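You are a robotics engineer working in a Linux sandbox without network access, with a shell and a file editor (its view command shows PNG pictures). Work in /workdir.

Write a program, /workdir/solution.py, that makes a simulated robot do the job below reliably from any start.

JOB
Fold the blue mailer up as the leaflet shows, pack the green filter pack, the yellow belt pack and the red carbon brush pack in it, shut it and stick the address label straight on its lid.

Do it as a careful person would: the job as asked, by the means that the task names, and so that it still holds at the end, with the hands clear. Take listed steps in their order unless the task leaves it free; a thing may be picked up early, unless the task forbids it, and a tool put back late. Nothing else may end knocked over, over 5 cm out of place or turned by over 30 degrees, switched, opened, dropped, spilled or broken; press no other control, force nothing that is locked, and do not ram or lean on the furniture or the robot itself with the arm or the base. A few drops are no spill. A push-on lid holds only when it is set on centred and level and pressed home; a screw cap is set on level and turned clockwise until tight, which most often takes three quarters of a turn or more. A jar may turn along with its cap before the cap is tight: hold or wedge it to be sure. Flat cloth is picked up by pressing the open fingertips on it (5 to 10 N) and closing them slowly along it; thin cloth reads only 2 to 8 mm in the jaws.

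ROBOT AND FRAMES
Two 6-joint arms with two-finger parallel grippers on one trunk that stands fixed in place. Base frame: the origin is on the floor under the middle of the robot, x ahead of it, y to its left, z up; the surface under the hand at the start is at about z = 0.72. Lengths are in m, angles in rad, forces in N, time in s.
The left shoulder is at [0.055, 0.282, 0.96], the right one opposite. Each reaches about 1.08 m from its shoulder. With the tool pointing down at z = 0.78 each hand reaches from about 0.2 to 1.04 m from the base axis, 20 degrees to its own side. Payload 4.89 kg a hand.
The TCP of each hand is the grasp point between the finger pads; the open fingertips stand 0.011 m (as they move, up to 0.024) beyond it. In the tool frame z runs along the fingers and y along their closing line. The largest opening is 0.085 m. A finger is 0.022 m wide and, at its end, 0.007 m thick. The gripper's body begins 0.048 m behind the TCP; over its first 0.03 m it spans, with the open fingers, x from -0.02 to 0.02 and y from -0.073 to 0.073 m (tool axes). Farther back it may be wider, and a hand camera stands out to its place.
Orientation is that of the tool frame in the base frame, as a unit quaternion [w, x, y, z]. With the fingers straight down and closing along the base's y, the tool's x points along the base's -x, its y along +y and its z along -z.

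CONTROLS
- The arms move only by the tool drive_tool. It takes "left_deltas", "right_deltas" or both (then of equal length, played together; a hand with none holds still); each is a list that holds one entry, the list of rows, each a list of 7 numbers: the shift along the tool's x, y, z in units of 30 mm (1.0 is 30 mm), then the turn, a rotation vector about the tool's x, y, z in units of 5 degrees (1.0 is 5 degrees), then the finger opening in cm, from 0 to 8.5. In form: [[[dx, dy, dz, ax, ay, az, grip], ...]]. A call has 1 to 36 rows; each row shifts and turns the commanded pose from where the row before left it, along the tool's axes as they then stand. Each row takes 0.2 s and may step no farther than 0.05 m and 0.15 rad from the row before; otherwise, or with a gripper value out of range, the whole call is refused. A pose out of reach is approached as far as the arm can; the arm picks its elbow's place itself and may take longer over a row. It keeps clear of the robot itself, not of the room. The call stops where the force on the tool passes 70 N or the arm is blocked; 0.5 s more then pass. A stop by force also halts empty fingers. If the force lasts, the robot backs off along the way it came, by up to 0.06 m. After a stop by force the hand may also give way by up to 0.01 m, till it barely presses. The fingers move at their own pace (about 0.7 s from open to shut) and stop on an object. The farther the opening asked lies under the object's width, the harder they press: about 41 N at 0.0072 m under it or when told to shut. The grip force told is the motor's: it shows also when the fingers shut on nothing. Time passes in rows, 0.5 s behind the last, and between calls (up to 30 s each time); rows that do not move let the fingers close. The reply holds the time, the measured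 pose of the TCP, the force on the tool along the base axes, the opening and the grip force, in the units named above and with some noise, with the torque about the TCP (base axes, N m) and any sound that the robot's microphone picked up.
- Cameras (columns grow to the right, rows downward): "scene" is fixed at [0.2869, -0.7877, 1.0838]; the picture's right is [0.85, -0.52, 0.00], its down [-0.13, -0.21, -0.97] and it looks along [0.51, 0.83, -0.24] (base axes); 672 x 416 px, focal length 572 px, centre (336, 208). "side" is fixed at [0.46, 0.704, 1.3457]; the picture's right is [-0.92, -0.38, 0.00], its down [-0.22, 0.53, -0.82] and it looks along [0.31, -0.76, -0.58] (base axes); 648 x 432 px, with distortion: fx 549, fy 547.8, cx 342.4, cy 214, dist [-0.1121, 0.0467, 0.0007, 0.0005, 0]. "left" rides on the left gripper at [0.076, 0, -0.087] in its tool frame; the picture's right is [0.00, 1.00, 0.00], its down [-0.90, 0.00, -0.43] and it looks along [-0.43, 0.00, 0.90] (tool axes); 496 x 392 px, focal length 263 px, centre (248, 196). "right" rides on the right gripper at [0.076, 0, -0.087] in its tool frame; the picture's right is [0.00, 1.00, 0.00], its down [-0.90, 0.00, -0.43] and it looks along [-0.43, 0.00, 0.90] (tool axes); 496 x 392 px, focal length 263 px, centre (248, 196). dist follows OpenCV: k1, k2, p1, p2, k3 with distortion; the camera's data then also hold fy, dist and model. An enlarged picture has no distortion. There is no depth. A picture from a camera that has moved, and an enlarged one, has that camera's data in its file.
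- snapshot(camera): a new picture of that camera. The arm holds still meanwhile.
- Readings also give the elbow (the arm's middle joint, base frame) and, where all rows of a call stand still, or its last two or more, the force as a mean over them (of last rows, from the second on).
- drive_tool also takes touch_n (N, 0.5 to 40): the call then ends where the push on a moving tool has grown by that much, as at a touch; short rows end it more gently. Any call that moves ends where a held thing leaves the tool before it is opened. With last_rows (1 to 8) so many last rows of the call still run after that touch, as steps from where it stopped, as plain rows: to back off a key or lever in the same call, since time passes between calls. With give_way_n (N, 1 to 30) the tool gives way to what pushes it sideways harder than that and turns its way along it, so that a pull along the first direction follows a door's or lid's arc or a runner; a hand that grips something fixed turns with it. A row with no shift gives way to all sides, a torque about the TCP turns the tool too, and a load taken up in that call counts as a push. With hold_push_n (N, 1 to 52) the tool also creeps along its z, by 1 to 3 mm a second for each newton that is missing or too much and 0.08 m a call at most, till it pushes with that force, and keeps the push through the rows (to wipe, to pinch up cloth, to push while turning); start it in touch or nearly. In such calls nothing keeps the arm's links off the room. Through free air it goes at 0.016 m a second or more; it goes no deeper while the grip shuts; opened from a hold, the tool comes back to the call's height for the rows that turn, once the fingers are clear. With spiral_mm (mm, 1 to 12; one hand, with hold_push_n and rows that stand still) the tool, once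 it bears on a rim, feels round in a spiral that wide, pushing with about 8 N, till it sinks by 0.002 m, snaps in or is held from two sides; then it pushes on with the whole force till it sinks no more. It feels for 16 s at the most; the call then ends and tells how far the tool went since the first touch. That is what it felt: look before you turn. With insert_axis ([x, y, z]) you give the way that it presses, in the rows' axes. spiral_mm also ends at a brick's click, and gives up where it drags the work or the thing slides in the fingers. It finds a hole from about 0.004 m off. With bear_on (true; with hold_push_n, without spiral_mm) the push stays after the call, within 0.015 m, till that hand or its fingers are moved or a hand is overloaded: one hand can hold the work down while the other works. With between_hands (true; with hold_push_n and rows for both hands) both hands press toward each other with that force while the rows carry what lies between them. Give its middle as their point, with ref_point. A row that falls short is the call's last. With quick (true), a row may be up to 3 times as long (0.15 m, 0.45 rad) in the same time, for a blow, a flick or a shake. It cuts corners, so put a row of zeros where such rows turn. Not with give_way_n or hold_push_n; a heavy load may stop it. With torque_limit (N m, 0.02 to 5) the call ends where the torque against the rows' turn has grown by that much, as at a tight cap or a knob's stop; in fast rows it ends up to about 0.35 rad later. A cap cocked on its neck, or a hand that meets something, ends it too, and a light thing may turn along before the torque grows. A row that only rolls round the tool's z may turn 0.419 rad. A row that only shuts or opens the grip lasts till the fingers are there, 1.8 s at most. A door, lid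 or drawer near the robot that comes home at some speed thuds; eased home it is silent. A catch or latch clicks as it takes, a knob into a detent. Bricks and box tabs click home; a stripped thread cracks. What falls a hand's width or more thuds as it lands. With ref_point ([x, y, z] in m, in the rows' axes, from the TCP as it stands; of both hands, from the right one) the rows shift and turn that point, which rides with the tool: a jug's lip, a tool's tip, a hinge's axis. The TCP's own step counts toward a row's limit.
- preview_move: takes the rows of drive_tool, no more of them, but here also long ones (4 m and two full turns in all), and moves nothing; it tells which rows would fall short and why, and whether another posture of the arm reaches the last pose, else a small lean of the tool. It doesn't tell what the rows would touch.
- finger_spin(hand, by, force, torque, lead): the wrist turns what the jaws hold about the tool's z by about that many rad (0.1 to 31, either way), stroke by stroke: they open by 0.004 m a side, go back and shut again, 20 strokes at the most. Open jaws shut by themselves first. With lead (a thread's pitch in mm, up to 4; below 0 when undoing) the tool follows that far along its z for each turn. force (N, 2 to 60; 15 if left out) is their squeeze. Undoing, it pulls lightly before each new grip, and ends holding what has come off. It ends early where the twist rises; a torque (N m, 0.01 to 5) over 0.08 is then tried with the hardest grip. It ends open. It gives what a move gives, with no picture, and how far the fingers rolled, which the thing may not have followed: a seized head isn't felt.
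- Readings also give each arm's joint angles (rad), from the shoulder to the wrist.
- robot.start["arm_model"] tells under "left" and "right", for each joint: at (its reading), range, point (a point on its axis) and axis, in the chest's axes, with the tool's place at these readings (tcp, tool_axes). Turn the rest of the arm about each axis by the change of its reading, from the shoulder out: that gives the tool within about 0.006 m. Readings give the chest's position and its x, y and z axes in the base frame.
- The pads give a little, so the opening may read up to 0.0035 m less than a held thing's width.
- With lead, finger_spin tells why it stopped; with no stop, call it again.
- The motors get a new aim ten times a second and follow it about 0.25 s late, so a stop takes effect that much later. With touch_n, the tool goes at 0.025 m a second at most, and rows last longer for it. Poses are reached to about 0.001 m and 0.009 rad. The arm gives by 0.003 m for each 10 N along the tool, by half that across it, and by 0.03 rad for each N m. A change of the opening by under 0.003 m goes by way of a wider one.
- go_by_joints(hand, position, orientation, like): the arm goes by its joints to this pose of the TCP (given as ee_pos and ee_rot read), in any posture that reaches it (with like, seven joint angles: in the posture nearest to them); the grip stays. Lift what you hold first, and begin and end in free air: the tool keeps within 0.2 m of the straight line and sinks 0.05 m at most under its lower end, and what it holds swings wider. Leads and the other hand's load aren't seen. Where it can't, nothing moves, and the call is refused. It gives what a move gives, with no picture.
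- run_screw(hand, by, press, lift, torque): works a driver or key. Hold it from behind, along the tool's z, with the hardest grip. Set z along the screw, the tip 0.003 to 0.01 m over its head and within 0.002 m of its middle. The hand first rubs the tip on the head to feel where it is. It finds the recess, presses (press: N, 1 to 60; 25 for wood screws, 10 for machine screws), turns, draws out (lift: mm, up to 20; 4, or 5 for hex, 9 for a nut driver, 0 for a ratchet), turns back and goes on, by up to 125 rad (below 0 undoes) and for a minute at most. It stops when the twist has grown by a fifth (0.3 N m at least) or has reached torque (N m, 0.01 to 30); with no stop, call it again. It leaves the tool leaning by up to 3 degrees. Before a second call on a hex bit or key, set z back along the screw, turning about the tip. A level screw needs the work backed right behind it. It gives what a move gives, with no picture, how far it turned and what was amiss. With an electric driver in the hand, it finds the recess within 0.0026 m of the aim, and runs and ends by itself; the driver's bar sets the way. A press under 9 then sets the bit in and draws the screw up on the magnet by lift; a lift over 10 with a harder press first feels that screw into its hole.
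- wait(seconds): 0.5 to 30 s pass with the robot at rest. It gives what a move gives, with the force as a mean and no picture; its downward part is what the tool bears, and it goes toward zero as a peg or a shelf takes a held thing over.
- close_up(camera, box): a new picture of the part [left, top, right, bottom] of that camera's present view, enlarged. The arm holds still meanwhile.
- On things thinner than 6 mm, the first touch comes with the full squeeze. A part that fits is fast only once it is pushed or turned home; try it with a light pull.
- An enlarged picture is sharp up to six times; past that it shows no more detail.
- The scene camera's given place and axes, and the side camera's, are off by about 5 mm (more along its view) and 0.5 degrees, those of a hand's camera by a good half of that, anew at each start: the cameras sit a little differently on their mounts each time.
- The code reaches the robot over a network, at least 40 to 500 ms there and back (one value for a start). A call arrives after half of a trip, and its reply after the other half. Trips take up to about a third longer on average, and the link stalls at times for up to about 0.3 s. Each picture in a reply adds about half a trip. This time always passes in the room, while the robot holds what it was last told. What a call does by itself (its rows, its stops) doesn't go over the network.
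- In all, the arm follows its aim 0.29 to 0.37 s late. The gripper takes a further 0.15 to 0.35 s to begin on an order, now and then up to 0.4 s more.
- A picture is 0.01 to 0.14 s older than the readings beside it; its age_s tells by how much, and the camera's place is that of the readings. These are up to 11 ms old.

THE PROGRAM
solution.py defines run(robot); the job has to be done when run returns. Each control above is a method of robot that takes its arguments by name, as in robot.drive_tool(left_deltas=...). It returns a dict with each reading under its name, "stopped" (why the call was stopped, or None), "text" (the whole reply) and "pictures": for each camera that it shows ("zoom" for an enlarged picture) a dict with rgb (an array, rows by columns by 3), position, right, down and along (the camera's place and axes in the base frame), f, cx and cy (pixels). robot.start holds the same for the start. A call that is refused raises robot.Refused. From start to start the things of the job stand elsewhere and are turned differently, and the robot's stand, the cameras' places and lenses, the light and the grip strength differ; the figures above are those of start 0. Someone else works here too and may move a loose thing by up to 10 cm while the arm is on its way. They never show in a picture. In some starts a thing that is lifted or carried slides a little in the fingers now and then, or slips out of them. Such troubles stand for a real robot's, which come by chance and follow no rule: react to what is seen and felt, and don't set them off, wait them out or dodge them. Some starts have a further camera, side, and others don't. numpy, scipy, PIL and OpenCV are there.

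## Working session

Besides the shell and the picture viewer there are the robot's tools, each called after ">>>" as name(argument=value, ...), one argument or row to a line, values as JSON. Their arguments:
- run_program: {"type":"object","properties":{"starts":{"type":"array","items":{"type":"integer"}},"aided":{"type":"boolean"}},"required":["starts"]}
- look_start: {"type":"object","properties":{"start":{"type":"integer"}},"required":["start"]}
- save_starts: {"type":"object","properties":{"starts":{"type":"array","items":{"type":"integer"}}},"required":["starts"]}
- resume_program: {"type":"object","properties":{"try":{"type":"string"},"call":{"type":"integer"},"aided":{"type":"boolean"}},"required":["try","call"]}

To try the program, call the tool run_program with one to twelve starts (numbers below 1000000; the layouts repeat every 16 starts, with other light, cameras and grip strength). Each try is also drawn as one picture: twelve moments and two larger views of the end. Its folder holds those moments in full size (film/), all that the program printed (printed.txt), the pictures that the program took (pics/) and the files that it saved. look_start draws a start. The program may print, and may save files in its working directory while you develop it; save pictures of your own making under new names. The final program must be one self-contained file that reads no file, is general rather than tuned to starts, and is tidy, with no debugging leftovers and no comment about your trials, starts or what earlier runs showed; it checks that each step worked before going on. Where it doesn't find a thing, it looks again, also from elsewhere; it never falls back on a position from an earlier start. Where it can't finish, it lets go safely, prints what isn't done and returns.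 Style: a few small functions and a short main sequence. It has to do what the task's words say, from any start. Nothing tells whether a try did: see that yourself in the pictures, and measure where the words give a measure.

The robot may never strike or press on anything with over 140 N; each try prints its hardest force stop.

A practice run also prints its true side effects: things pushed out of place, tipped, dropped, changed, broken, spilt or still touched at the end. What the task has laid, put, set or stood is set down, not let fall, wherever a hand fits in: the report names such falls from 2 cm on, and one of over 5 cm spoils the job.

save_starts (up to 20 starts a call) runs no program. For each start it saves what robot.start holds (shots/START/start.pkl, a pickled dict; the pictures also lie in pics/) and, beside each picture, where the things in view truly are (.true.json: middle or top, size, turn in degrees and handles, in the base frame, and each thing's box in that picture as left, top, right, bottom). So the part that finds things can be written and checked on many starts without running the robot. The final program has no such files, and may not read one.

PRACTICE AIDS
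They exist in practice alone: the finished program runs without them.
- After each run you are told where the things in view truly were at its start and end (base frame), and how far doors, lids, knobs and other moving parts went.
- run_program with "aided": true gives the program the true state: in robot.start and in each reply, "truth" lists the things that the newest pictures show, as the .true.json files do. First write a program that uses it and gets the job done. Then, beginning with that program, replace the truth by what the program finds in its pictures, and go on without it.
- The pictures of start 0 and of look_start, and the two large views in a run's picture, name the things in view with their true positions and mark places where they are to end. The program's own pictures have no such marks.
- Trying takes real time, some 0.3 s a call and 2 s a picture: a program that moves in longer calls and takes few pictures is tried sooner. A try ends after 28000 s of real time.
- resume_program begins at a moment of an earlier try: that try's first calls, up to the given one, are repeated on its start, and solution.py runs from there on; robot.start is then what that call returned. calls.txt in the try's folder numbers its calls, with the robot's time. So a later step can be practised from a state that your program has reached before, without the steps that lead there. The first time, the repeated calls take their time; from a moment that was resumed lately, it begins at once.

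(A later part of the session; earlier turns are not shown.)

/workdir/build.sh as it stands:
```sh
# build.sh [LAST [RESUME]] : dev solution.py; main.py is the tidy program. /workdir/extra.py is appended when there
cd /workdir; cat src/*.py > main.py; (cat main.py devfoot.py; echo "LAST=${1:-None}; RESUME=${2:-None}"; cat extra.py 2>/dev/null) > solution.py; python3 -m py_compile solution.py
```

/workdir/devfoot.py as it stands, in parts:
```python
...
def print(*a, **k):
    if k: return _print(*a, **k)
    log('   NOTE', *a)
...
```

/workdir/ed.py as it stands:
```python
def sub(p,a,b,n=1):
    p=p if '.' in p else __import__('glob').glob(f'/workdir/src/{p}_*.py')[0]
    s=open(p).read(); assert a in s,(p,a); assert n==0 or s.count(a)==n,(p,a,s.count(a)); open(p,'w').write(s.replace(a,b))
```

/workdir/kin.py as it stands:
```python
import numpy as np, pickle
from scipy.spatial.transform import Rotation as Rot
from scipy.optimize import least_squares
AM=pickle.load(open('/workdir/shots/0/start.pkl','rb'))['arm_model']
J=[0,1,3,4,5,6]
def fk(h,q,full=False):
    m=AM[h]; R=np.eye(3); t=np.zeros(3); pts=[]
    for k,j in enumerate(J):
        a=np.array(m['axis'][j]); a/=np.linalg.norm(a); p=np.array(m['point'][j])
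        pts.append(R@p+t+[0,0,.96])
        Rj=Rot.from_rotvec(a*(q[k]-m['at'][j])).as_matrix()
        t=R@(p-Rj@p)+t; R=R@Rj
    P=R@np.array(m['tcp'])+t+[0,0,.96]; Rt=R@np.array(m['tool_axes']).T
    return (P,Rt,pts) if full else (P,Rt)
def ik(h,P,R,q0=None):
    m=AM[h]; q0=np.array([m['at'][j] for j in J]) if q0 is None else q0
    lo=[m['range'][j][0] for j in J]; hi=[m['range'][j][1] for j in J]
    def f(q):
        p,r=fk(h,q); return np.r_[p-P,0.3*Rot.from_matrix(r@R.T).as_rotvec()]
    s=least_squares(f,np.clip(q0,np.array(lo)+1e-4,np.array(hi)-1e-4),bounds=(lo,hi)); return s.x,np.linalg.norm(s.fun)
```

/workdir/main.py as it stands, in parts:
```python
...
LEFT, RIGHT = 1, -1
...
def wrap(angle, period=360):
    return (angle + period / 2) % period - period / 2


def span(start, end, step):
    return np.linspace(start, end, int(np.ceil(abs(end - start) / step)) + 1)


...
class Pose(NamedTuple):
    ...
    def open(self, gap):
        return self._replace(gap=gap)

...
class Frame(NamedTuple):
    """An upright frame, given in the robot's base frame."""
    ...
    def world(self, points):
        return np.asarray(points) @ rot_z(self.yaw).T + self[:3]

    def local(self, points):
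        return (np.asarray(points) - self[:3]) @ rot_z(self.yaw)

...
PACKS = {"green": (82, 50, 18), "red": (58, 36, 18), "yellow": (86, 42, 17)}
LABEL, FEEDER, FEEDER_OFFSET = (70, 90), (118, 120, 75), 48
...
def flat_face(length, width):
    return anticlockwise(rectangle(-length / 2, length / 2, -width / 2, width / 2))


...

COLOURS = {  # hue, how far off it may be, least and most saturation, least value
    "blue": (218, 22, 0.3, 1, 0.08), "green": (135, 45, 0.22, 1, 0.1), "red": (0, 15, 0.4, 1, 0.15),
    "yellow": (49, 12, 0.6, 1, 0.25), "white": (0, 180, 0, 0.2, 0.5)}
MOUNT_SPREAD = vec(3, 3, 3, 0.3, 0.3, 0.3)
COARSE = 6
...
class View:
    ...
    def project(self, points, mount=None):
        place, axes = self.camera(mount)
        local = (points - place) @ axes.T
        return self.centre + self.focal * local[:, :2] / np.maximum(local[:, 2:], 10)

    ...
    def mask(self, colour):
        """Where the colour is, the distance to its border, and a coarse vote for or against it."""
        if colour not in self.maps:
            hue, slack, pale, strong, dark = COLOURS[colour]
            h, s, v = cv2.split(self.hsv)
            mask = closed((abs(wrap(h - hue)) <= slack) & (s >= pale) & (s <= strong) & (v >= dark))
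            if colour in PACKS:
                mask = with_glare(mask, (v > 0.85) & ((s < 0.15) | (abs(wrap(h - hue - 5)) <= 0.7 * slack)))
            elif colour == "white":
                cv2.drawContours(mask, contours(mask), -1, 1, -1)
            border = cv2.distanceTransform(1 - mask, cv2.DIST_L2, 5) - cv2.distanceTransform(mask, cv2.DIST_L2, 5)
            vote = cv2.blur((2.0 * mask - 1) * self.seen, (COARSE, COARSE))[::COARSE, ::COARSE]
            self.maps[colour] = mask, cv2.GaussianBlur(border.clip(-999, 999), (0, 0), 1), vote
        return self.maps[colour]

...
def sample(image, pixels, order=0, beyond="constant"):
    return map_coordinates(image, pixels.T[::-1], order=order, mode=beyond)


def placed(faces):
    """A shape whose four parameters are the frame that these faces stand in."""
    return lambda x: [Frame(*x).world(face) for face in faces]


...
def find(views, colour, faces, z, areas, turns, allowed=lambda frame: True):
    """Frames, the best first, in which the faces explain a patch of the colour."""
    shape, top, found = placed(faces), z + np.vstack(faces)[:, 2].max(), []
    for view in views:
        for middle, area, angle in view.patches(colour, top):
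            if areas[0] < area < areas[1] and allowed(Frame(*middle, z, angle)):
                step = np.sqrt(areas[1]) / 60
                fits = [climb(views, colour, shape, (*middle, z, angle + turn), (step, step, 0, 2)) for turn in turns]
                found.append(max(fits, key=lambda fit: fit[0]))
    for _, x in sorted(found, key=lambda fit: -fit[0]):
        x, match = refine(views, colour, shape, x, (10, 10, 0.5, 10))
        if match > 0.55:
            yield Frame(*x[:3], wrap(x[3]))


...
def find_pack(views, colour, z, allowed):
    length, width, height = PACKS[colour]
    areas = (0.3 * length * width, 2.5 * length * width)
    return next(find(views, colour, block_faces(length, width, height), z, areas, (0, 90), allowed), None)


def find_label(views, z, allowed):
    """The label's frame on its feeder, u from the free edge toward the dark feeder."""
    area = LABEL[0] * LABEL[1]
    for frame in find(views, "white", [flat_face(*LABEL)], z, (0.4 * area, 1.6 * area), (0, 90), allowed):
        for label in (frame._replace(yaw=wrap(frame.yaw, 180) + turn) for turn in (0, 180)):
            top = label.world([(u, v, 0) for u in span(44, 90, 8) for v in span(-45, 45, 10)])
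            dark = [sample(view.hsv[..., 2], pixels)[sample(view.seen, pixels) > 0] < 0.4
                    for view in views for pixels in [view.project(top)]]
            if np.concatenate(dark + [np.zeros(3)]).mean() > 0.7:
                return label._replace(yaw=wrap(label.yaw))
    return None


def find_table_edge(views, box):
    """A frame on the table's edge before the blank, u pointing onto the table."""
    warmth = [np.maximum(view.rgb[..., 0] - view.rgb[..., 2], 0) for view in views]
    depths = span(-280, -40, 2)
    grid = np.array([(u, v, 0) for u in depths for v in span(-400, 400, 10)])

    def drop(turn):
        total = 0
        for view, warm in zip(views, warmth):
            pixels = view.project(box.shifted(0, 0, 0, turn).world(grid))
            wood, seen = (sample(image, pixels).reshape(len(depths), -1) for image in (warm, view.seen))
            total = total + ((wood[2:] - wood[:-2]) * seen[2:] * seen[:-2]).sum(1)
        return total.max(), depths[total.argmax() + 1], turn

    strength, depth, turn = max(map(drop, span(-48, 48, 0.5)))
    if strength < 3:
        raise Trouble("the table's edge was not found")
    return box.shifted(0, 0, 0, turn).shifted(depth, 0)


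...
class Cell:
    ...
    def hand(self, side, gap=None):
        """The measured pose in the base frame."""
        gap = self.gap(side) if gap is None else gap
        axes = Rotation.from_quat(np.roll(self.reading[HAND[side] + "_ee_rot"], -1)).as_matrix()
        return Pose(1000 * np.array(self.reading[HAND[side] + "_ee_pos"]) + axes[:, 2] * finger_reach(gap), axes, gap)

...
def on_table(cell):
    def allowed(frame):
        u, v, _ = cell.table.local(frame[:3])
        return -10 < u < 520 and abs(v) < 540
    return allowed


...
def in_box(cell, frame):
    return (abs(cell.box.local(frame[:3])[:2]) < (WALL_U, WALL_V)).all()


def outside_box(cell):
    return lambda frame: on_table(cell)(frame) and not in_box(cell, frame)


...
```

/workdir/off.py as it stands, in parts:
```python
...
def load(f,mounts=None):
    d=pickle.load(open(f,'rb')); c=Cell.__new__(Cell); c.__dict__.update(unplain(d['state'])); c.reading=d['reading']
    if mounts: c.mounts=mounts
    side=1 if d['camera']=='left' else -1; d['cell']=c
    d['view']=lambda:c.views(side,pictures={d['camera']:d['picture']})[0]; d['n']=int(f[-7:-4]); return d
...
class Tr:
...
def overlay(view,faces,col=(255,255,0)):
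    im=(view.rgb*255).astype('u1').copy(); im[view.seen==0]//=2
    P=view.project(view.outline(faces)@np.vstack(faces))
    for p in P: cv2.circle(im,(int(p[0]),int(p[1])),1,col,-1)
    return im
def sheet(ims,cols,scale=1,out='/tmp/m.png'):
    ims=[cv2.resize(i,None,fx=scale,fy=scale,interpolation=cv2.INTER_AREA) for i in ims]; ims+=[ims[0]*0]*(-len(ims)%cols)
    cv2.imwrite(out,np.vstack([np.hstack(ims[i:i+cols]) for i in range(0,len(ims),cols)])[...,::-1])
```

```bash
cd /workdir && cut -c1-190 runs/081_start48/log.txt; echo; sed -n '/STEP 9 /,$p' runs/080_start63/log.txt | grep -E "packs |pick_pack:|place_pack|shove:" | cut -c1-150 | tail -22; sed -n '/STEP 16 /,$p' runs/080_start75/log.txt | grep -v "look_round\|measure" | cut -c1-330 | head -8
```

```text
    start {'left top': 70, 'left inner': 106, 'left outer': 90, 'left front ear': 90, 'left back ear': 90}
#2 t=413 <module>>run:1534 L[-5.3 94.5 30.3] F[-0.7 -7.9 12.4] g10.0 R[-52.  -48.7  34.6] F[1.7 7.1 4.6] g3.0
    stroke 6.3 {'left top': 69, 'left inner': 109, 'left outer': 90, 'left front ear': 90, 'left back ear': 90}
#4 t=415 <module>>run:1535 L[-7.3 95.5 30.8] F[-0.9 -3.8 -2.2] g13.3 R[-51.9 -49.5  34.7] F[0.4 3.7 5.7] g3.0
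    open {'left top': 69, 'left inner': 109, 'left outer': 90, 'left front ear': 90, 'left back ear': 90}
#6 t=418 run>pinch_side:917 L[-7.  95.7 32.3] F[ 0.1 -7.1  0.3] g9.1 R[-51.8 -48.2  34.6] F[1.5 6.8 4.6] g3.0
    pinch {'left top': 66, 'left inner': 114, 'left outer': 90, 'left front ear': 90, 'left back ear': 90}
#8 t=423 <module>>run:1534 L[-5.7 94.5 28.1] F[-3.4 -6.6  9.4] g9.9 R[-51.9 -49.7  34.3] F[1.3 5.8 4.3] g3.0
    stroke 6.3 {'left top': 78, 'left inner': 102, 'left outer': 90, 'left front ear': 90, 'left back ear': 90}
#10 t=425 <module>>run:1535 L[-5.5 96.  32.1] F[-0.8 -1.6 -0.9] g13.1
    open {'left top': 78, 'left inner': 102, 'left outer': 90, 'left front ear': 90, 'left back ear': 90}
#12 t=428 run>pinch_side:917 L[-6.3 95.5 32.8] F[-1.  -5.6 -0.4] g9.5 R[-52.2 -48.8  34.3] F[0.8 6.2 5.3] g3.0
    pinch {'left top': 74, 'left inner': 106, 'left outer': 90, 'left front ear': 90, 'left back ear': 90}
#14 t=432 <module>>run:1534 L[-6.2 94.8 31.7] F[-4.1 -8.4 15.5] g9.5 R[-52.2 -49.5  34.1] F[0.9 5.1 3.4] g3.0 heard: click, click
    stroke 4.5 {'left top': 80, 'left inner': 100, 'left outer': 90, 'left front ear': 90, 'left back ear': 90}
#16 t=434 <module>>run:1535 L[-7.6 96.1 31.3] F[-0.6 -2.3 -1.2] g13.5 R[-52.2 -49.9  34.3] F[0.2 3.1 5.6] g3.0
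    open {'left top': 80, 'left inner': 100, 'left outer': 90, 'left front ear': 90, 'left back ear': 90}

#220 t=501 pack_all>pick_pack:1045 L[131.3 395.5   9.1] F[ 0.5 -0.5  0.1] g41.3
#221 t=502 pack_all>pick_pack:1047 L[133.2 394.9  98.3] F[ 0.8 -0.2 -0.8] g41.3
#222 t=506 place_pack>travel:996 L[-4.9 24.7 97.9] F[-0.1 -0.1 -0.3] g41.3
#223 t=508 pack_all>place_pack:1060 L[ 4.3 23.4 29.2] F[-0.  -0.5 -0.1] g41.3
#224 t=510 pack_all>place_pack:1061 L[ 3.6 23.  12.6] F[0.5 0.2 0.6] g41.3 stopped in row 7 (left hand): the force on the tool changed by as much as w
#225 t=512 pack_all>place_pack:1064 L[ -7.8  23.6 100.5] F[-0.1 -0.2  0.8] g47.2
   packs g[  7.1 -53.1  -0.3] TRUE g[  7.2 -51.5] y[ 0.9 22.3] r[265.8 271.6] box [-1.2  0.7]
   packs g[  6.3 -53.2  -0.4] TRUE g[  7.2 -51.5] y[ 0.9 22.3] r[265.8 271.6] box [-1.4  0.7]
#266 t=581 pack_all>pick_pack:1040 L[161.  284.9  44.8] F[-0.5 -0.3 -0.8] g56.6
#268 t=584 pack_all>pick_pack:1044 L[162.4 291.5   9.1] F[ 0.5 -0.7  0.2] g56.6
#269 t=586 pack_all>pick_pack:1045 L[162.2 291.2   9.8] F[ 0.1 -0.5  0.3] g36.2
#270 t=587 pack_all>pick_pack:1047 L[160.9 291.6  97.1] F[-0.3  0.7 -0.7] g36.2
#271 t=592 place_pack>travel:996 L[-5.7 24.5 98.6] F[-0.1  0.6 -1.3] g36.2
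#272 t=593 pack_all>place_pack:1060 L[ 2.6 23.7 30.1] F[-0.2 -0.3 -0.3] g36.2
#273 t=594 pack_all>place_pack:1061 L[ 2.8 23.7 29.6] F[ 0.4 -0.   0.1] g36.2 stopped in row 2 (left hand): the force on the tool changed by as much a
#274 t=596 pack_all>place_pack:1064 L[ -6.1  26.1 116.9] F[-0.9  0.1 -0.2] g40.6
   packs g[  6.  -53.2  -0.6] r[ 3.1 24.8 -0.3] TRUE g[  7.2 -51.5] y[ 0.9 22.3] r[-1.2 23.1] box [-1.4  0.7]
#277 t=602 pack_all>shove:1085 L[  2.  -10.4  36.2] F[0.7 0.7 0.3] g0.0
#278 t=604 pack_all>shove:1086 L[  3.  -10.6   9.5] F[0.5 0.3 1.2] g0.0
#279 t=607 pack_all>shove:1087 L[-13.3 -11.4 110.9] F[ 0.2 -0.1  0.8] g0.0
   packs g[  6.6 -52.4  -0.6] r[ 2.5 67.   1. ] TRUE g[  7.2 -51.5] y[-0.4 60.5] r[-2.5 61.2] box [-1.1  0.9]
   packs g[  6.4 -52.6  -0.2] r[ 2.3 66.9  0.7] TRUE g[  7.2 -51.5] y[-0.4 60.5] r[-2.5 61.2] box [-1.3  0.8]
STEP 16 peel the label (call 341)
#342 t=801 peel_label>locate_label:1255 R[ 227.6 -220.2  184.2] F[0.3 0.4 0.3] g85.0
#356 t=815 attempt>peel_label:1268 R[-53.2 -48.2 187.7] F[-0.8 -0.4 -0.4] g36.3 right hand out of reach, approached as far as the arm can: row 11 (row 11: joint 6 at its end (1 is at the sho
#357 t=816 attempt>peel_label:1268 R[-53.1 -46.1 187.1] F[ 0.3  0.4 -0.8] g36.3 right hand out of reach, approached as far as the arm can: row 1 (row 1: joint 6 at its end (1 is at the shoul
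#358 t=817 attempt>peel_label:1268 R[-54.4 -43.5 186.2] F[ 0.4 -0.4  0.1] g36.3 right hand out of reach, approached as far as the arm can: row 1 (row 1: joint 6 at its end (1 is at the shoul
#359 t=818 attempt>peel_label:1268 R[-54.2 -41.4 186. ] F[0.  0.  0.6] g36.3 right hand out of reach, approached as far as the arm can: row 1 (row 1: joint 6 at its end (1 is at the shoul
#360 t=819 attempt>peel_label:1268 R[-54.7 -40.2 186.1] F[-0.3 -0.4  0. ] g36.3 right hand out of reach, approached as far as the arm can: row 1 (row 1: joint 6 at its end (1 is at the shoul
#361 t=820 attempt>peel_label:1268 R[-55.  -39.4 185.3] F[ 1.3  0.8 -0.9] g36.3 right hand out of reach, approached as far as the arm can: row 1 (row 1: joint 6 at its end (1 is at the shoul
```

```bash
cd /workdir; cat > /tmp/t3.py <<'E'
exec(open('/workdir/off.py').read())
ims=[]
d=[load(f) for f in sorted(glob.glob('/workdir/runs/080_start63/snap_22*.pkl')) if 'packs_inside' in pickle.load(open(f,'rb'))['tag']][-1]
v=d['view'](); ims+=[(v.rgb*255).astype('u1'), np.dstack([v.mask('yellow')[0]*200,v.seen*60,v.seen*0]).astype('u1')]
d=load('/workdir/runs/080_start75/snap_343.pkl'); v=d['view'](); ims+=[(v.rgb*255).astype('u1'), np.dstack([v.mask('white')[0]*200,v.seen*60,v.seen*0]).astype('u1')]
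sheet(ims,2,0.55)
E
python3 /tmp/t3.py
```

```text
(no output)
```

View /tmp/m.png

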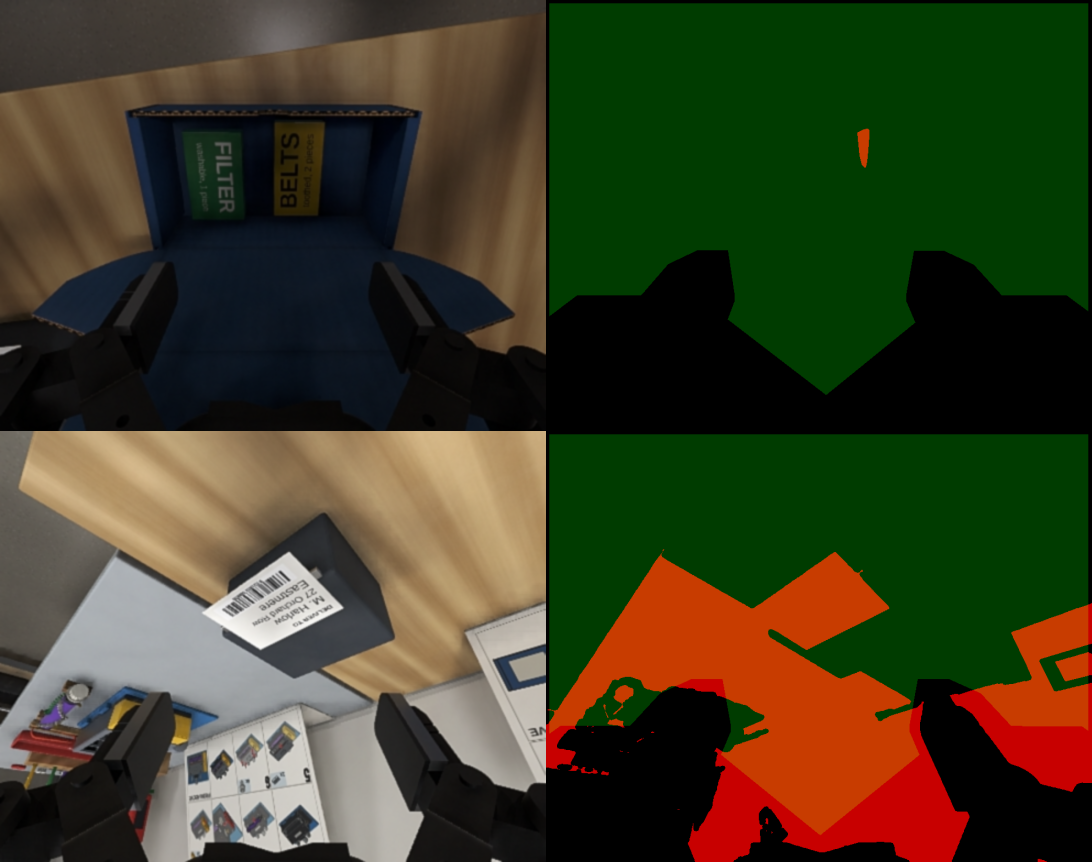

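```bash
cd /workdir && grep -A6 "^#356 " runs/080_start75/log.txt | head -1 | cut -c1-400; grep -E "^ *(355|356|357)\b" runs/080_start75/calls.txt | cut -c1-300; python3 - <<'E'
import pickle,glob,numpy as np
np.set_printoptions(precision=2,suppress=True,linewidth=200)
st=pickle.load(open(glob.glob('shots/*/start.pkl')[0],'rb'))
print([ (j['range']) for j in st['arm_model']['right']['joints']] if 'joints' in st['arm_model']['right'] else st['arm_model']['right'])
for f in sorted(glob.glob('runs/080_start75/snap_3[4-7]*.pkl'))[:16]:
    d=pickle.load(open(f,'rb'))
    if d['camera']=='right': print(f[-7:-4],d['tag'],np.array(d['reading']['right_joint angles']))
for R in ('074_start44','076_start29','077_start57','080_start48'):
  for f in sorted(glob.glob(f'runs/{R}/snap_*.pkl'))[-14:]:
    d=pickle.load(open(f,'rb'))
    if d['camera']=='right' and 'peel' in d['tag']: print(R,f[-7:-4],d['tag'],np.array(d['reading']['right_joint angles']))
for f in sorted(glob.glob('shots/*/pics/000_right.true.json'))[:0]: print(f)
E
sed -n 1,60p dry.py | cut -c1-200
```

```text
#356 t=815 attempt>peel_label:1268 R[-53.2 -48.2 187.7] F[-0.8 -0.4 -0.4] g36.3 right hand out of reach, approached as far as the arm can: row 11 (row 11: joint 6 at its end (1 is at the sho
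355 811.8 s snapshot
356 815.1 s drive_tool
357 816.0 s drive_tool
{'at': [0.24051, 0.33388, 0.0, 1.6167, 1.95041, 1.5701, 0.24068], 'range': [[-2.96706, 2.96706], [-1.65806, 1.95477], [0.0, 0.0], [0.03491, 2.86234], [-1.15192, 4.76475], [-2.96706, 2.96706], [-3.05433, 3.05433]], 'point': [[0.06, -0.42, 0.0], [0.0271, -0.286, 0.0], [0.0271, -0.286, 0.0], [0.1936, -0.38, 0.4015], [0.5472, -0.2933, 0.2562], [0.5169, -0.1699, 0.2562], [0.614, -0.1461, 0.1562]], 'axis': [[0.0, 0.0, 1.0], [-0.2383, 0.9712, 0.0], [0.0, 0.0, 0.0], [-0.2383, 0.9712, 0.0], [0.2383, -0.9712, 0.0], [-0.9712, -0.2383, 0.0002], [-0.0004, 0.0005, -1.0]], 'slides': [False, False, False, False, False, False, False], 'tcp': [0.614, -0.146, 0.0141], 'tool_axes': [[-1.0, 0.0002, 0.0004], [0.0002, 1.0, 0.0005], [-0.0004, 0.0005, -1.0]]}
340 measure>look_round:542 [-0.03  0.34  0.    1.59  1.93  1.43 -1.63]
343 peel_label>locate_label:1255 [-0.04  0.7   0.    1.44  2.67  1.55 -0.04]
346 locate_label>look_round:542 [-0.13  0.27  0.    1.82  2.52  1.51 -0.14]
349 locate_label>look_round:542 [-0.09  0.2   0.    1.77  1.94  1.36 -0.13]
352 locate_label>look_round:542 [-0.22  0.    0.    1.94  2.15  1.69 -0.28]
355 locate_label>look_round:542 [-0.02  0.34  0.    1.6   1.94  1.44 -1.62]
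372 measure>look_round:542 [-0.09  0.19  0.    1.77  1.95  1.36 -0.13]
375 measure>look_round:542 [-0.03  0.35  0.    1.59  1.92  1.44 -1.62]
378 peel_label>locate_label:1255 [0.67 0.13 0.   2.31 2.87 1.89 0.6 ]
074_start44 383 peel_label>locate_label:1211 [0.07 0.6  0.   1.62 2.73 1.61 0.06]
074_start44 385 attempt>peel_label:1226 [-0.17  0.82  0.    1.75  3.31  1.08 -2.04]
074_start44 388 attempt>peel_label:1234 [-0.15  0.7   0.    1.66  3.13  1.09 -2.02]
076_start29 329 peel_label>locate_label:1219 [-0.01  0.62  0.    1.58  2.73  1.57  0.  ]
076_start29 331 attempt>peel_label:1234 [-0.    0.81  0.    1.76  3.44  1.68 -1.48]
076_start29 334 attempt>peel_label:1242 [-0.    0.71  0.    1.67  3.25  1.69 -1.47]
077_start57 511 peel_label>locate_label:1250 [-0.17  0.63  0.    1.57  2.71  1.49 -0.15]
077_start57 513 attempt>peel_label:1265 [-0.32  0.83  0.    1.71  3.34  1.16 -1.94]
077_start57 516 attempt>peel_label:1273 [-0.3   0.72  0.    1.64  3.15  1.18 -1.93]
080_start48 359 peel_label>locate_label:1255 [-0.04  0.45  0.    1.87  2.85  1.55 -0.03]
080_start48 361 attempt>peel_label:1270 [ 0.19  0.75  0.    1.87  3.29  2.19 -0.94]
080_start48 364 attempt>peel_label:1278 [ 0.16  0.61  0.    1.82  3.11  2.17 -0.95]
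"""offline: planner + reach/joint check with the true layouts"""
import sys, pickle, numpy as np
exec(open('/workdir/main.py').read())
import kin, lay
np.set_printoptions(precision=0, suppress=True, linewidth=200)
import json, glob
def truth(s):
    th,O,R=lay.layout(s); F=lambda n,dz,dy=0:Frame(*(np.array(th[n]['centre'][:2])*1000),dz,wrap(th[n]['yaw']+dy))
    return F('blue mailer',720,90),F('address label',795,90),{n.split()[0]:F(n,720) for n in ('green filter pack','red carbon brush pack','yellow belt pack')}
class Fake:
    Refused=Exception
    def __init__(s,n):
        s.start=pickle.load(open(f'/workdir/shots/{n}/start.pkl','rb')); s.st=dict(s.start); s.st['text']=''; s.rows=0; s.issues={}
        s.q={h:np.array(s.st[h+'_joint angles'])[kin.J] for h in ('left','right')}; s.step=''; s.near={}
    def drive_tool(s,**k):
        for h in ('left','right'):
            if h+'_deltas' not in k: continue
            p=np.array(s.st[h+'_ee_pos']); R=Rotation.from_quat(np.roll(s.st[h+'_ee_rot'],-1)).as_matrix(); rows=k[h+'_deltas'][0]
            for i,r in enumerate(rows):
                assert np.linalg.norm(r[:3])*30<=50 and np.linalg.norm(r[3:6])*5<=8.59 and 0<=r[6]<=8.5,r
                p=p+R@np.array(r[:3])*.03; R=R@Rotation.from_rotvec(np.radians(np.array(r[3:6])*5)).as_matrix()
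                if i%3==2 or i==len(rows)-1:
                    q,e=kin.ik(h,p,R,s.q[h]); m=kin.AM[h]['range']; s.q[h]=q
                    s.gaps(); mar=[min(q[a]-m[j][0],m[j][1]-q[a]) for a,j in enumerate(kin.J)]
                    if e>0.002 and len(sys.argv)==-2: print(s.step,h,p*1000,R[:,2]*100,round(e*1000))
                    if e>0.002: s.issues[s.step,h[0],f'j{np.argmin(mar)}']=max(round(e*1000),s.issues.get((s.step,h[0],f'j{np.argmin(mar)}'),0))
                    elif abs(np.sin(q[4]))<0.25: s.issues[s.step,h[0],'sing']=min(round(abs(np.degrees(np.arcsin(np.sin(q[4]))))),s.issues.get((s.step,h[0],'sing'),99))
            s.st[h+'_ee_pos']=p; s.st[h+'_ee_rot']=np.roll(Rotation.from_matrix(R).as_quat(),1); g=r[6]*10
            s.st[h+'_finger_gap']=(g+9 if g in(41,27,33) else max(g,2))/1000
        s.gaps()
        s.rows+=len(rows)+3; s.st['stopped']=None; return dict(s.st)
    def gaps(s):
        C={}
        for h in ('left','right'):
            P,R,pts=kin.fk(h,s.q[h],True); pts=pts+[P-R[:,2]*0.1]; C[h]=np.vstack([np.linspace(a,b,12) for a,b in zip(pts[1:],pts[2:])])
        d=np.linalg.norm(C['left'][:,None]-C['right'][None],axis=2).min()*1000
        s.near[s.step]=min(s.near.get(s.step,999),d)
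        for h in C: b=np.hypot(*C[h][24:,:2].T).min()*1000; s.near[s.step,'body']=min(s.near.get((s.step,'body'),999),b)
def go(n,full=True):
    global calibrate,measure,find_pack,find_label,rake,refine,check_pinch,packs_inside,label_on_lid,sample,holds,press_lid
    f=Fake(n); c=Cell(f); c.box,c.label,c.packs=truth(n); packs=dict(c.packs); label=c.label
    tabs=pickle.load(open('/workdir/tables.pkl','rb')); c.table=Frame(*tabs[n]); Cell.views=lambda s,*a,**k:[type('V',(),dict(mask=lambda s,c:[0],project=lambda s,p:0))()]*len(a)
    def measure(cell,e=None): look_round(cell,0,cell.box); cell.angles.update(e or {}); cell.box=cell.box._replace(z=720)
    calibrate=lambda *a:0; find_pack=lambda v,col,z,a:c.packs[col] or packs[col]; find_label=lambda *a:None if sys._getframe(1).f_lineno>peel_label.__code__.co_firstlineno+12 else label; refine=lambda
    Cell.gap=lambda s,side:9 if sys._getframe(1).f_code.co_name=='pinch_side' else float(1000*s.reading[HAND[side]+'_finger_gap'])
    g=choose_workplace(c); way=glide(c.box,g,10)
    feeder=c.label.world([(u,v,0) for u in span(-35,107,15) for v in span(-60,60,15)]); P=np.vstack([p.world(flat_face(*PACKS[k][:2])) for k,p in c.packs.items()])
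    o=f'{n} goal {np.array(g)[[0,1,3]]} shift {c.table.local(g[:3])[:2]-c.table.local(c.box[:3])[:2]} turn {g.yaw-c.box.yaw:.0f} clear {np.array([min(clearance(x,BLANK,feeder) for x in way),clearance(
    if full:
        for w in (0,1,2): f.step=0; look_round(c,w,c.box._replace(yaw=c.table.yaw))
        for i,(name,step,e) in list(enumerate(JOB))[1:]: 
            f.step=i
            if i==9:
                for col in sorted(PACKS,key=lambda k:c.packs[k].x): pick_pack(c,col); place_pack(c,col,0,8)
                shove(c,"red",-20,RIGHT); shove(c,"red",24,LEFT); clear_lid_way(c,{"red":Frame(0,-72,0,0)}); clear_lid_way(c,{"red":Frame(0,72,0,0)})
            else: step(c)
            e is None or measure(c,e)
            if i==6: c.angles['back']=75
        o+=' near '+' '.join(f'{k}:{v:.0f}' for k,v in f.near.items() if v<(290 if isinstance(k,tuple) else 200))
        o+=f' t={f.rows*.2:.0f} raked {[k for k in packs if np.hypot(*np.subtract(packs[k][:2],c.packs[k][:2]))>5]} '+' '.join(f'{a}{b}-{d}:{v}' for (a,b,d),v in f.issues.items())
```

```bash
cd /workdir && cat > /tmp/t3.py <<'E'
exec(open('/workdir/off.py').read())
S=[load(f'/workdir/runs/080_start75/snap_{n}.pkl') for n in (345,346,354,355)]; ims=[]
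for k in (0,2):
    V=[d['view']() for d in S[k:k+2]]; c=S[k]['cell']; L=find_label(V,795,on_table(c)); print(L, L and c.box.local(L[:3]))
    ims+=[overlay(v,placed([flat_face(*LABEL)])(L),(255,0,0)) if L else (v.rgb*255).astype('u1') for v in V]
sheet(ims,2,0.5)
E
python3 /tmp/t3.py
```

```text
None None
Frame(x=np.float64(476.3443316277471), y=np.float64(-65.93561141905221), z=np.float64(795.0108166268142), yaw=np.float64(134.70418479154364)) [-170.1   37.6   75. ]
```

View /tmp/m.png

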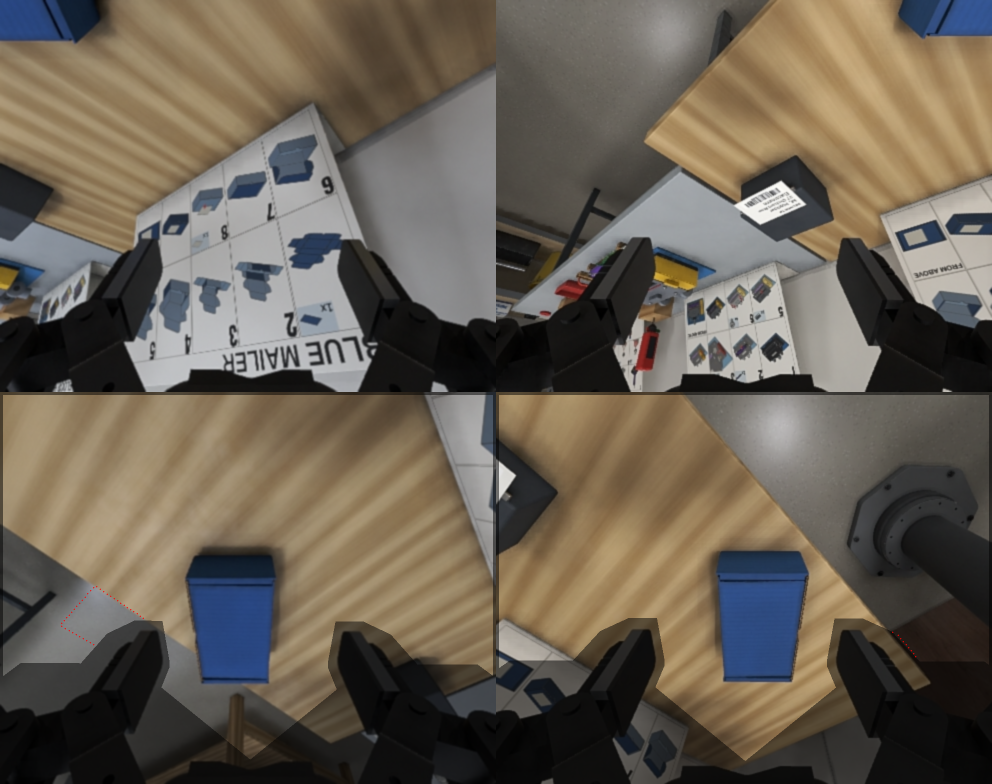

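```bash
cd /workdir && cp main.py /tmp/main_old.py && python3 - <<'E'
from ed import sub
sub('b','''COLOURS = {  # hue, how far off it may be, least and most saturation, least value
    "blue": (218, 22, 0.3, 1, 0.08), "green": (135, 45, 0.22, 1, 0.1), "red": (0, 15, 0.4, 1, 0.15),
    "yellow": (49, 12, 0.6, 1, 0.25), "white": (0, 180, 0, 0.2, 0.5)}
''','''WHITES = {"white": 0.65, "bright white": 0.85, "brightest white": 1.0, "dull white": 0.45}
COLOURS = {  # hue, how far off it may be, least and most saturation, least value as a share of the picture's highlights
    "blue": (218, 22, 0.3, 1, 0.1), "green": (135, 45, 0.22, 1, 0.12), "red": (0, 15, 0.4, 1, 0.15),
    "yellow": (49, 12, 0.6, 1, 0.18), **{name: (0, 180, 0, 0.2, least) for name, least in WHITES.items()}}
''')
sub('b','''(s <= strong) & (v >= dark))''','''(s <= strong) & (v >= dark * np.percentile(v[::8, ::8], 93)))''')
sub('b','''            elif colour == "white":''','''            elif colour in WHITES:''')
sub('b','''        if match > 0.55:
''','''        if match > 0.55 and allowed(Frame(*x)):
''')
s=open('src/b_vision.py').read()
a=s.index('def find_label'); b=s.index('def find_table_edge')
s=s[:a]+'''def shades(views, frame, us, vs):
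    """How bright the seen part of a rectangle is, point by point."""
    points = frame.world([(u, v, 0) for u in span(*us, 1.5) for v in span(*vs, 1.5)])
    return np.concatenate([sample(view.hsv[..., 2], pixels)[sample(view.seen, pixels) > 0]
                           for view in views for pixels in [view.project(points)]])


def printed_sheets(views, z, allowed):
    """Frames of white sheets of the label's size that have print on them, with the paper's brightness."""
    area = LABEL[0] * LABEL[1]
    for white in WHITES:
        for frame in find(views, white, [flat_face(*LABEL)], z, (0.4 * area, 1.6 * area), (0, 90), allowed):
            face = shades(views, frame, (-28, 28), (-38, 38))
            if len(face) > 600 and np.percentile(face, 4) < 0.7 * np.percentile(face, 70):
                yield frame, np.percentile(face, 70)


def find_label(views, z, allowed):
    """The label's frame on its feeder, u from the free edge toward the dark feeder."""
    for frame, paper in printed_sheets(views, z, allowed):
        for label in (frame, frame._replace(yaw=wrap(frame.yaw + 180))):
            beyond = shades(views, label, (44, 90), (-45, 45))
            if np.count_nonzero(beyond < 0.5 * paper) > 0.7 * len(beyond) + 50:
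                return label
    return None


'''+s[b:]
open('src/b_vision.py','w').write(s)
E
./build.sh; cat > ev2.py <<'E'
import sys
exec(open('/workdir/off.py').read())
if sys.argv[1]=='old': exec(open('/tmp/main_old.py').read())
what=sys.argv[2]
def groups(run):
    G=[]
    for f in sorted(glob.glob(f'/workdir/runs/{run}/snap_*.pkl')):
        d=pickle.load(open(f,'rb')); t=d['tag']; n=int(f[-7:-4])
        k='survey' if t.startswith('survey') else 'loc' if 'locate_label' in t else 'peel' if 'peel_label' in t else 'lid' if 'label_on_lid' in t else 'inside' if 'packs_inside' in t else 'pack' if ('locate_pack' in t or 'pick_pack' in t) else None
        if not k or not d['truth'] or (k in('inside','pack'))!=(what=='pack') and k!='survey': continue
        if G and G[-1][0]==k and (k=='survey' or n==G[-1][2]+1): G[-1][1].append(f); G[-1][2]=n
        else: G.append([k,[f],n])
    return G
for run in sorted(r[14:] for p in sys.argv[3:] for r in glob.glob(f'/workdir/runs/{p}_*')):
    G=groups(run); o=''
    if not G: continue
    mounts=load(sorted(glob.glob(f'/workdir/runs/{run}/snap_*.pkl'))[-1])['cell']; 
    for k,fs,n in G:
        S=[load(f,mounts.mounts) for f in fs]; c=S[0]['cell']; c.table=mounts.table; V=[d['view']() for d in S]; T=Tr(*S).T
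        if what=='label':
            t=T.get('address label')
            if k=='lid': L=next((f for f in (find(V,'white',[flat_face(*LABEL)],785.7,(3150,9450),(0,90),partial(in_box,c)) if sys.argv[1]=='old' else (f for f,_ in printed_sheets(V,785.7,partial(in_box,c))))),None)
            else: L=find_label(V,795,on_table(c))
            if L is None: o+=f" {k}:{'MISS%d'%n if t and t['centre'][2]<0.8 else '-'}"
            elif not t: o+=f' {k}:FALSE{n}'
            else:
                e=np.hypot(*(np.array(t['centre'][:2])*1000-L[:2])); y=wrap(t['yaw']+90-L.yaw,180 if k=='lid' else 360); o+=f' {k[0]}{e:.1f}/{y:.1f}' if e<4 and abs(y)<3 else f' {k}:BAD{n}({e:.0f},{y:.0f})'
        else:
            for col in PACKS:
                t=[t for m,t in T.items() if m.startswith(col) and 'pack' in m]; t=t[0] if t else None
                P=find_pack(V,col,720+3*(k=='inside'),partial(in_box,c) if k=='inside' else on_table(c) if k=='survey' else outside_box(c))
                if t and k!='survey' and in_box(c,np.array(t['centre'])*1000)!=(k=='inside'): t=None
                if P is None:
                    if t and (k!='pack' or np.hypot(*(np.array(t['centre'][:2])*1000-c.hand(LEFT).tip[:2]))<70): o+=f' {k}:MISS{n}{col[0]}'
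                elif not t: o+=f' {k}:FALSE{n}{col[0]}'
                else:
                    e=np.hypot(*(np.array(t['centre'][:2])*1000-P[:2])); o+='.' if e<5 else f' {k}:BAD{n}{col[0]}({e:.0f})'
    print(run,o,flush=True)
E
(python3 ev2.py old label 067 069 073 074 076 077 080 > /tmp/o1.txt 2>&1 &  python3 ev2.py new label 067 069 073 074 076 077 080 > /tmp/o2.txt 2>&1; wait); paste -d'\n' /tmp/o1.txt /tmp/o2.txt | awk 'NR%2==1{a=$0;next} {if(a~/MISS|BAD|FALSE/) print "OLD",a; print}' | cut -c1-200
```

```text
OLD 067_start1  s2.0/0.2 l1.1/0.2 p3.0/0.3 peel:- l3.9/-1.4 lid:MISS361 lid:MISS364 lid:BAD383(5,-1) lid:MISS391 lid:MISS394 l4.0/-1.3 lid:MISS409 lid:MISS417 lid:MISS420
067_start1  s2.0/0.2 l1.1/0.1 p3.0/0.3 peel:- l3.7/-1.4 lid:MISS361 lid:MISS364 lid:BAD383(6,-1) lid:BAD391(5,-1) lid:MISS394 lid:BAD406(5,-1) lid:BAD409(8,-1) lid:MISS417 lid:MISS420
067_start11  s0.3/0.2
067_start3  s1.5/0.4
067_start4  survey:MISS9 l0.9/0.3 p1.3/0.2 peel:- l0.8/0.4 l1.3/0.4 l1.2/0.5 l0.8/0.3
069_start18  s1.0/-0.2
069_start21  s2.0/0.3
069_start22  s1.0/0.7 l0.8/0.8 p1.9/0.5 peel:- l0.9/0.2 l0.7/0.0
069_start23  s1.2/0.6 l0.5/0.5 p2.5/0.4 peel:- l0.4/-0.1 l0.5/-0.1
073_start24  survey:MISS9
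073_start25  s1.3/-0.0
073_start26  survey:MISS9 l0.2/0.1 peel:MISS307 peel:- lid:MISS321 lid:MISS329
073_start28  s1.3/-0.1
074_start25  s1.2/0.0
OLD 074_start27  survey:MISS12
074_start27  survey:MISS12
074_start40  s1.1/0.4 l0.5/0.4 p1.6/0.2 peel:- l0.6/-0.2 l0.7/-0.2
074_start44  s1.1/-0.0 l0.9/-0.5 p3.0/-0.4 peel:- l0.4/0.3 l0.3/0.1
076_start29  s0.9/1.3 l0.3/0.6 p1.5/0.4 peel:- l0.5/-0.6 l0.8/0.4
076_start31  s1.1/0.1
076_start41  s1.2/0.5
076_start43  s1.1/0.4
077_start47  s0.8/-0.2
077_start57  s1.6/0.2 l0.5/0.0 p1.2/-0.1 peel:- l0.8/0.4 l0.7/0.3
077_start59  s0.8/0.4
077_start60  s0.8/-0.5
080_start48  s2.0/-0.1 l0.8/0.1 p1.8/0.1 peel:- lid:MISS375 lid:MISS383
OLD 080_start63  survey:MISS9
080_start63  s1.3/-0.3
OLD 080_start75  s0.3/0.2 loc:MISS343 loc:MISS346 loc:MISS349 loc:MISS352 loc:BAD355(526,-94) loc:MISS378 loc:MISS381 loc:MISS384 loc:MISS387 loc:MISS390 loc:MISS402 loc:MISS405 loc:MISS408 loc:MISS41
080_start75  s0.3/0.2 l1.5/0.3 l2.5/0.1 loc:MISS349 loc:BAD352(5,180) loc:MISS355 loc:MISS378 l2.9/0.1 loc:MISS384 loc:BAD387(5,-180) loc:MISS390 loc:MISS402 l3.1/0.1 loc:MISS408 loc:BAD411(5,179) loc
080_start76  s1.4/0.3
```

```bash
cd /workdir && cat > /tmp/t4.py <<'E'
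exec(open('/workdir/off.py').read())
ims=[]
for run,ns,z in (('067_start4',(2,3,5,6,8,9),795),('073_start24',(2,3,5,6,8,9),795),('073_start26',(2,3,5,6,8,9),795),('074_start27',(2,3,5,6,8,9),795),('073_start26',(307,),795),('073_start26',(320,321),785.7),('080_start48',(374,375),785.7),('080_start75',(351,352),795),('080_start75',(354,355),795),('080_start75',(343,),795)):
    last=load(sorted(glob.glob(f'/workdir/runs/{run}/snap_*.pkl'))[-1])['cell']
    S=[load(f'/workdir/runs/{run}/snap_{n:03d}.pkl',last.mounts) for n in ns]; V=[d['view']() for d in S]; t=Tr(*S).T.get('address label'); o=f'{run} {ns[-1]} p93 {np.array([np.percentile(v.hsv[::8,::8,2],93)*100 for v in V])}'
    for w in WHITES:
        for fr in find(V,w,[flat_face(*LABEL)],z,(2520,10080),(0,90)):
            face=shades(V,fr,(-28,28),(-38,38)); e=np.hypot(*(np.array(t['centre'][:2])*1000-fr[:2])) if t else -1
            if len(face): o+=f"\n    {w}: e {e:.0f} n {len(face)} {np.percentile(face,[1,4,70])*100} beyond {[round(float(np.median(shades(V,l,(44,90),(-45,45)))*100)) if len(shades(V,l,(44,90),(-45,45))) else None for l in (fr,fr._replace(yaw=fr.yaw+180))]}"
            break
    print(o)
    if run=='073_start26' and len(ns)<3 or run=='080_start48' or ns==(351,352): ims.append((V[-1].rgb*255).astype('u1'))
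sheet(ims,2,0.45)
E
python3 /tmp/t4.py
```

```text
067_start4 9 p93 [81.1 84.4 73.5 79.1 83.7 84.8]
    white: e 2 n 2536 [60.  70.  98.3] beyond [40, 30]
    bright white: e 2 n 2538 [59.8 70.3 98.3] beyond [40, 30]
    brightest white: e 2 n 2542 [59.7 70.5 98.3] beyond [40, 30]
    dull white: e 2 n 2540 [60.1 70.  98.3] beyond [40, 30]
073_start24 9 p93 [58.6 67.1 58.6 61.8 65.7 75.1]
    white: e 1 n 2057 [61.4 68.5 92.5] beyond [26, 53]
    bright white: e 1 n 2057 [61.4 68.5 92.5] beyond [26, 53]
    brightest white: e 1 n 2057 [61.4 68.3 92.5] beyond [26, 53]
    dull white: e 1 n 2056 [61.4 68.5 92.5] beyond [26, 53]
073_start26 9 p93 [80.9 76.9 76.9 81.  74.6 79.8]
    white: e 1 n 2028 [57.5 69.9 97. ] beyond [17, 28]
    bright white: e 1 n 2028 [57.8 69.9 97. ] beyond [17, 28]
    brightest white: e 1 n 2028 [58.2 69.8 97. ] beyond [17, 28]
    dull white: e 1 n 2028 [57.5 70.2 97.2] beyond [16, 28]
074_start27 9 p93 [85.  72.6 85.1 75.3 77.7 86.3]
    white: e 454 n 320 [48.8 49.3 54.8] beyond [57, 67]
073_start26 307 p93 [81.]
    white: e 149 n 1040 [54.6 55.7 72.1] beyond [38, None]
    bright white: e 3 n 1979 [62.1 72.8 99.9] beyond [73, 30]
    brightest white: e 3 n 1980 [62.8 71.6 99.9] beyond [73, 30]
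    dull white: e 3 n 1981 [60.8 72.9 99.9] beyond [72, 30]
073_start26 321 p93 [82.8 77.3]
    white: e 1 n 4056 [60.9 71.5 99.8] beyond [54, 72]
    bright white: e 1 n 4056 [61.1 71.5 99.8] beyond [53, 72]
    brightest white: e 1 n 4056 [61.1 71.5 99.8] beyond [53, 72]
    dull white: e 1 n 4056 [60.9 71.5 99.8] beyond [54, 72]
080_start48 375 p93 [73.5 79.9]
    white: e 1 n 4056 [63.8 73.4 99.8] beyond [52, 71]
    bright white: e 1 n 4056 [63.5 73.3 99.8] beyond [52, 71]
    brightest white: e 1 n 4056 [63.4 73.5 99.8] beyond [52, 71]
    dull white: e 1 n 4056 [63.8 73.4 99.8] beyond [52, 71]
080_start75 352 p93 [61.5 72.7]
    brightest white: e 5 n 1296 [45.4 55.8 99. ] beyond [None, 19]
080_start75 355 p93 [65.  67.4]
    white: e 439 n 699 [37.6 43.1 65.8] beyond [None, 54]
    bright white: e 435 n 625 [37.8 44.6 65.8] beyond [None, 54]
080_start75 343 p93 [78.8]
    brightest white: e 1 n 2028 [28.5 40.4 87.6] beyond [28, 60]
```

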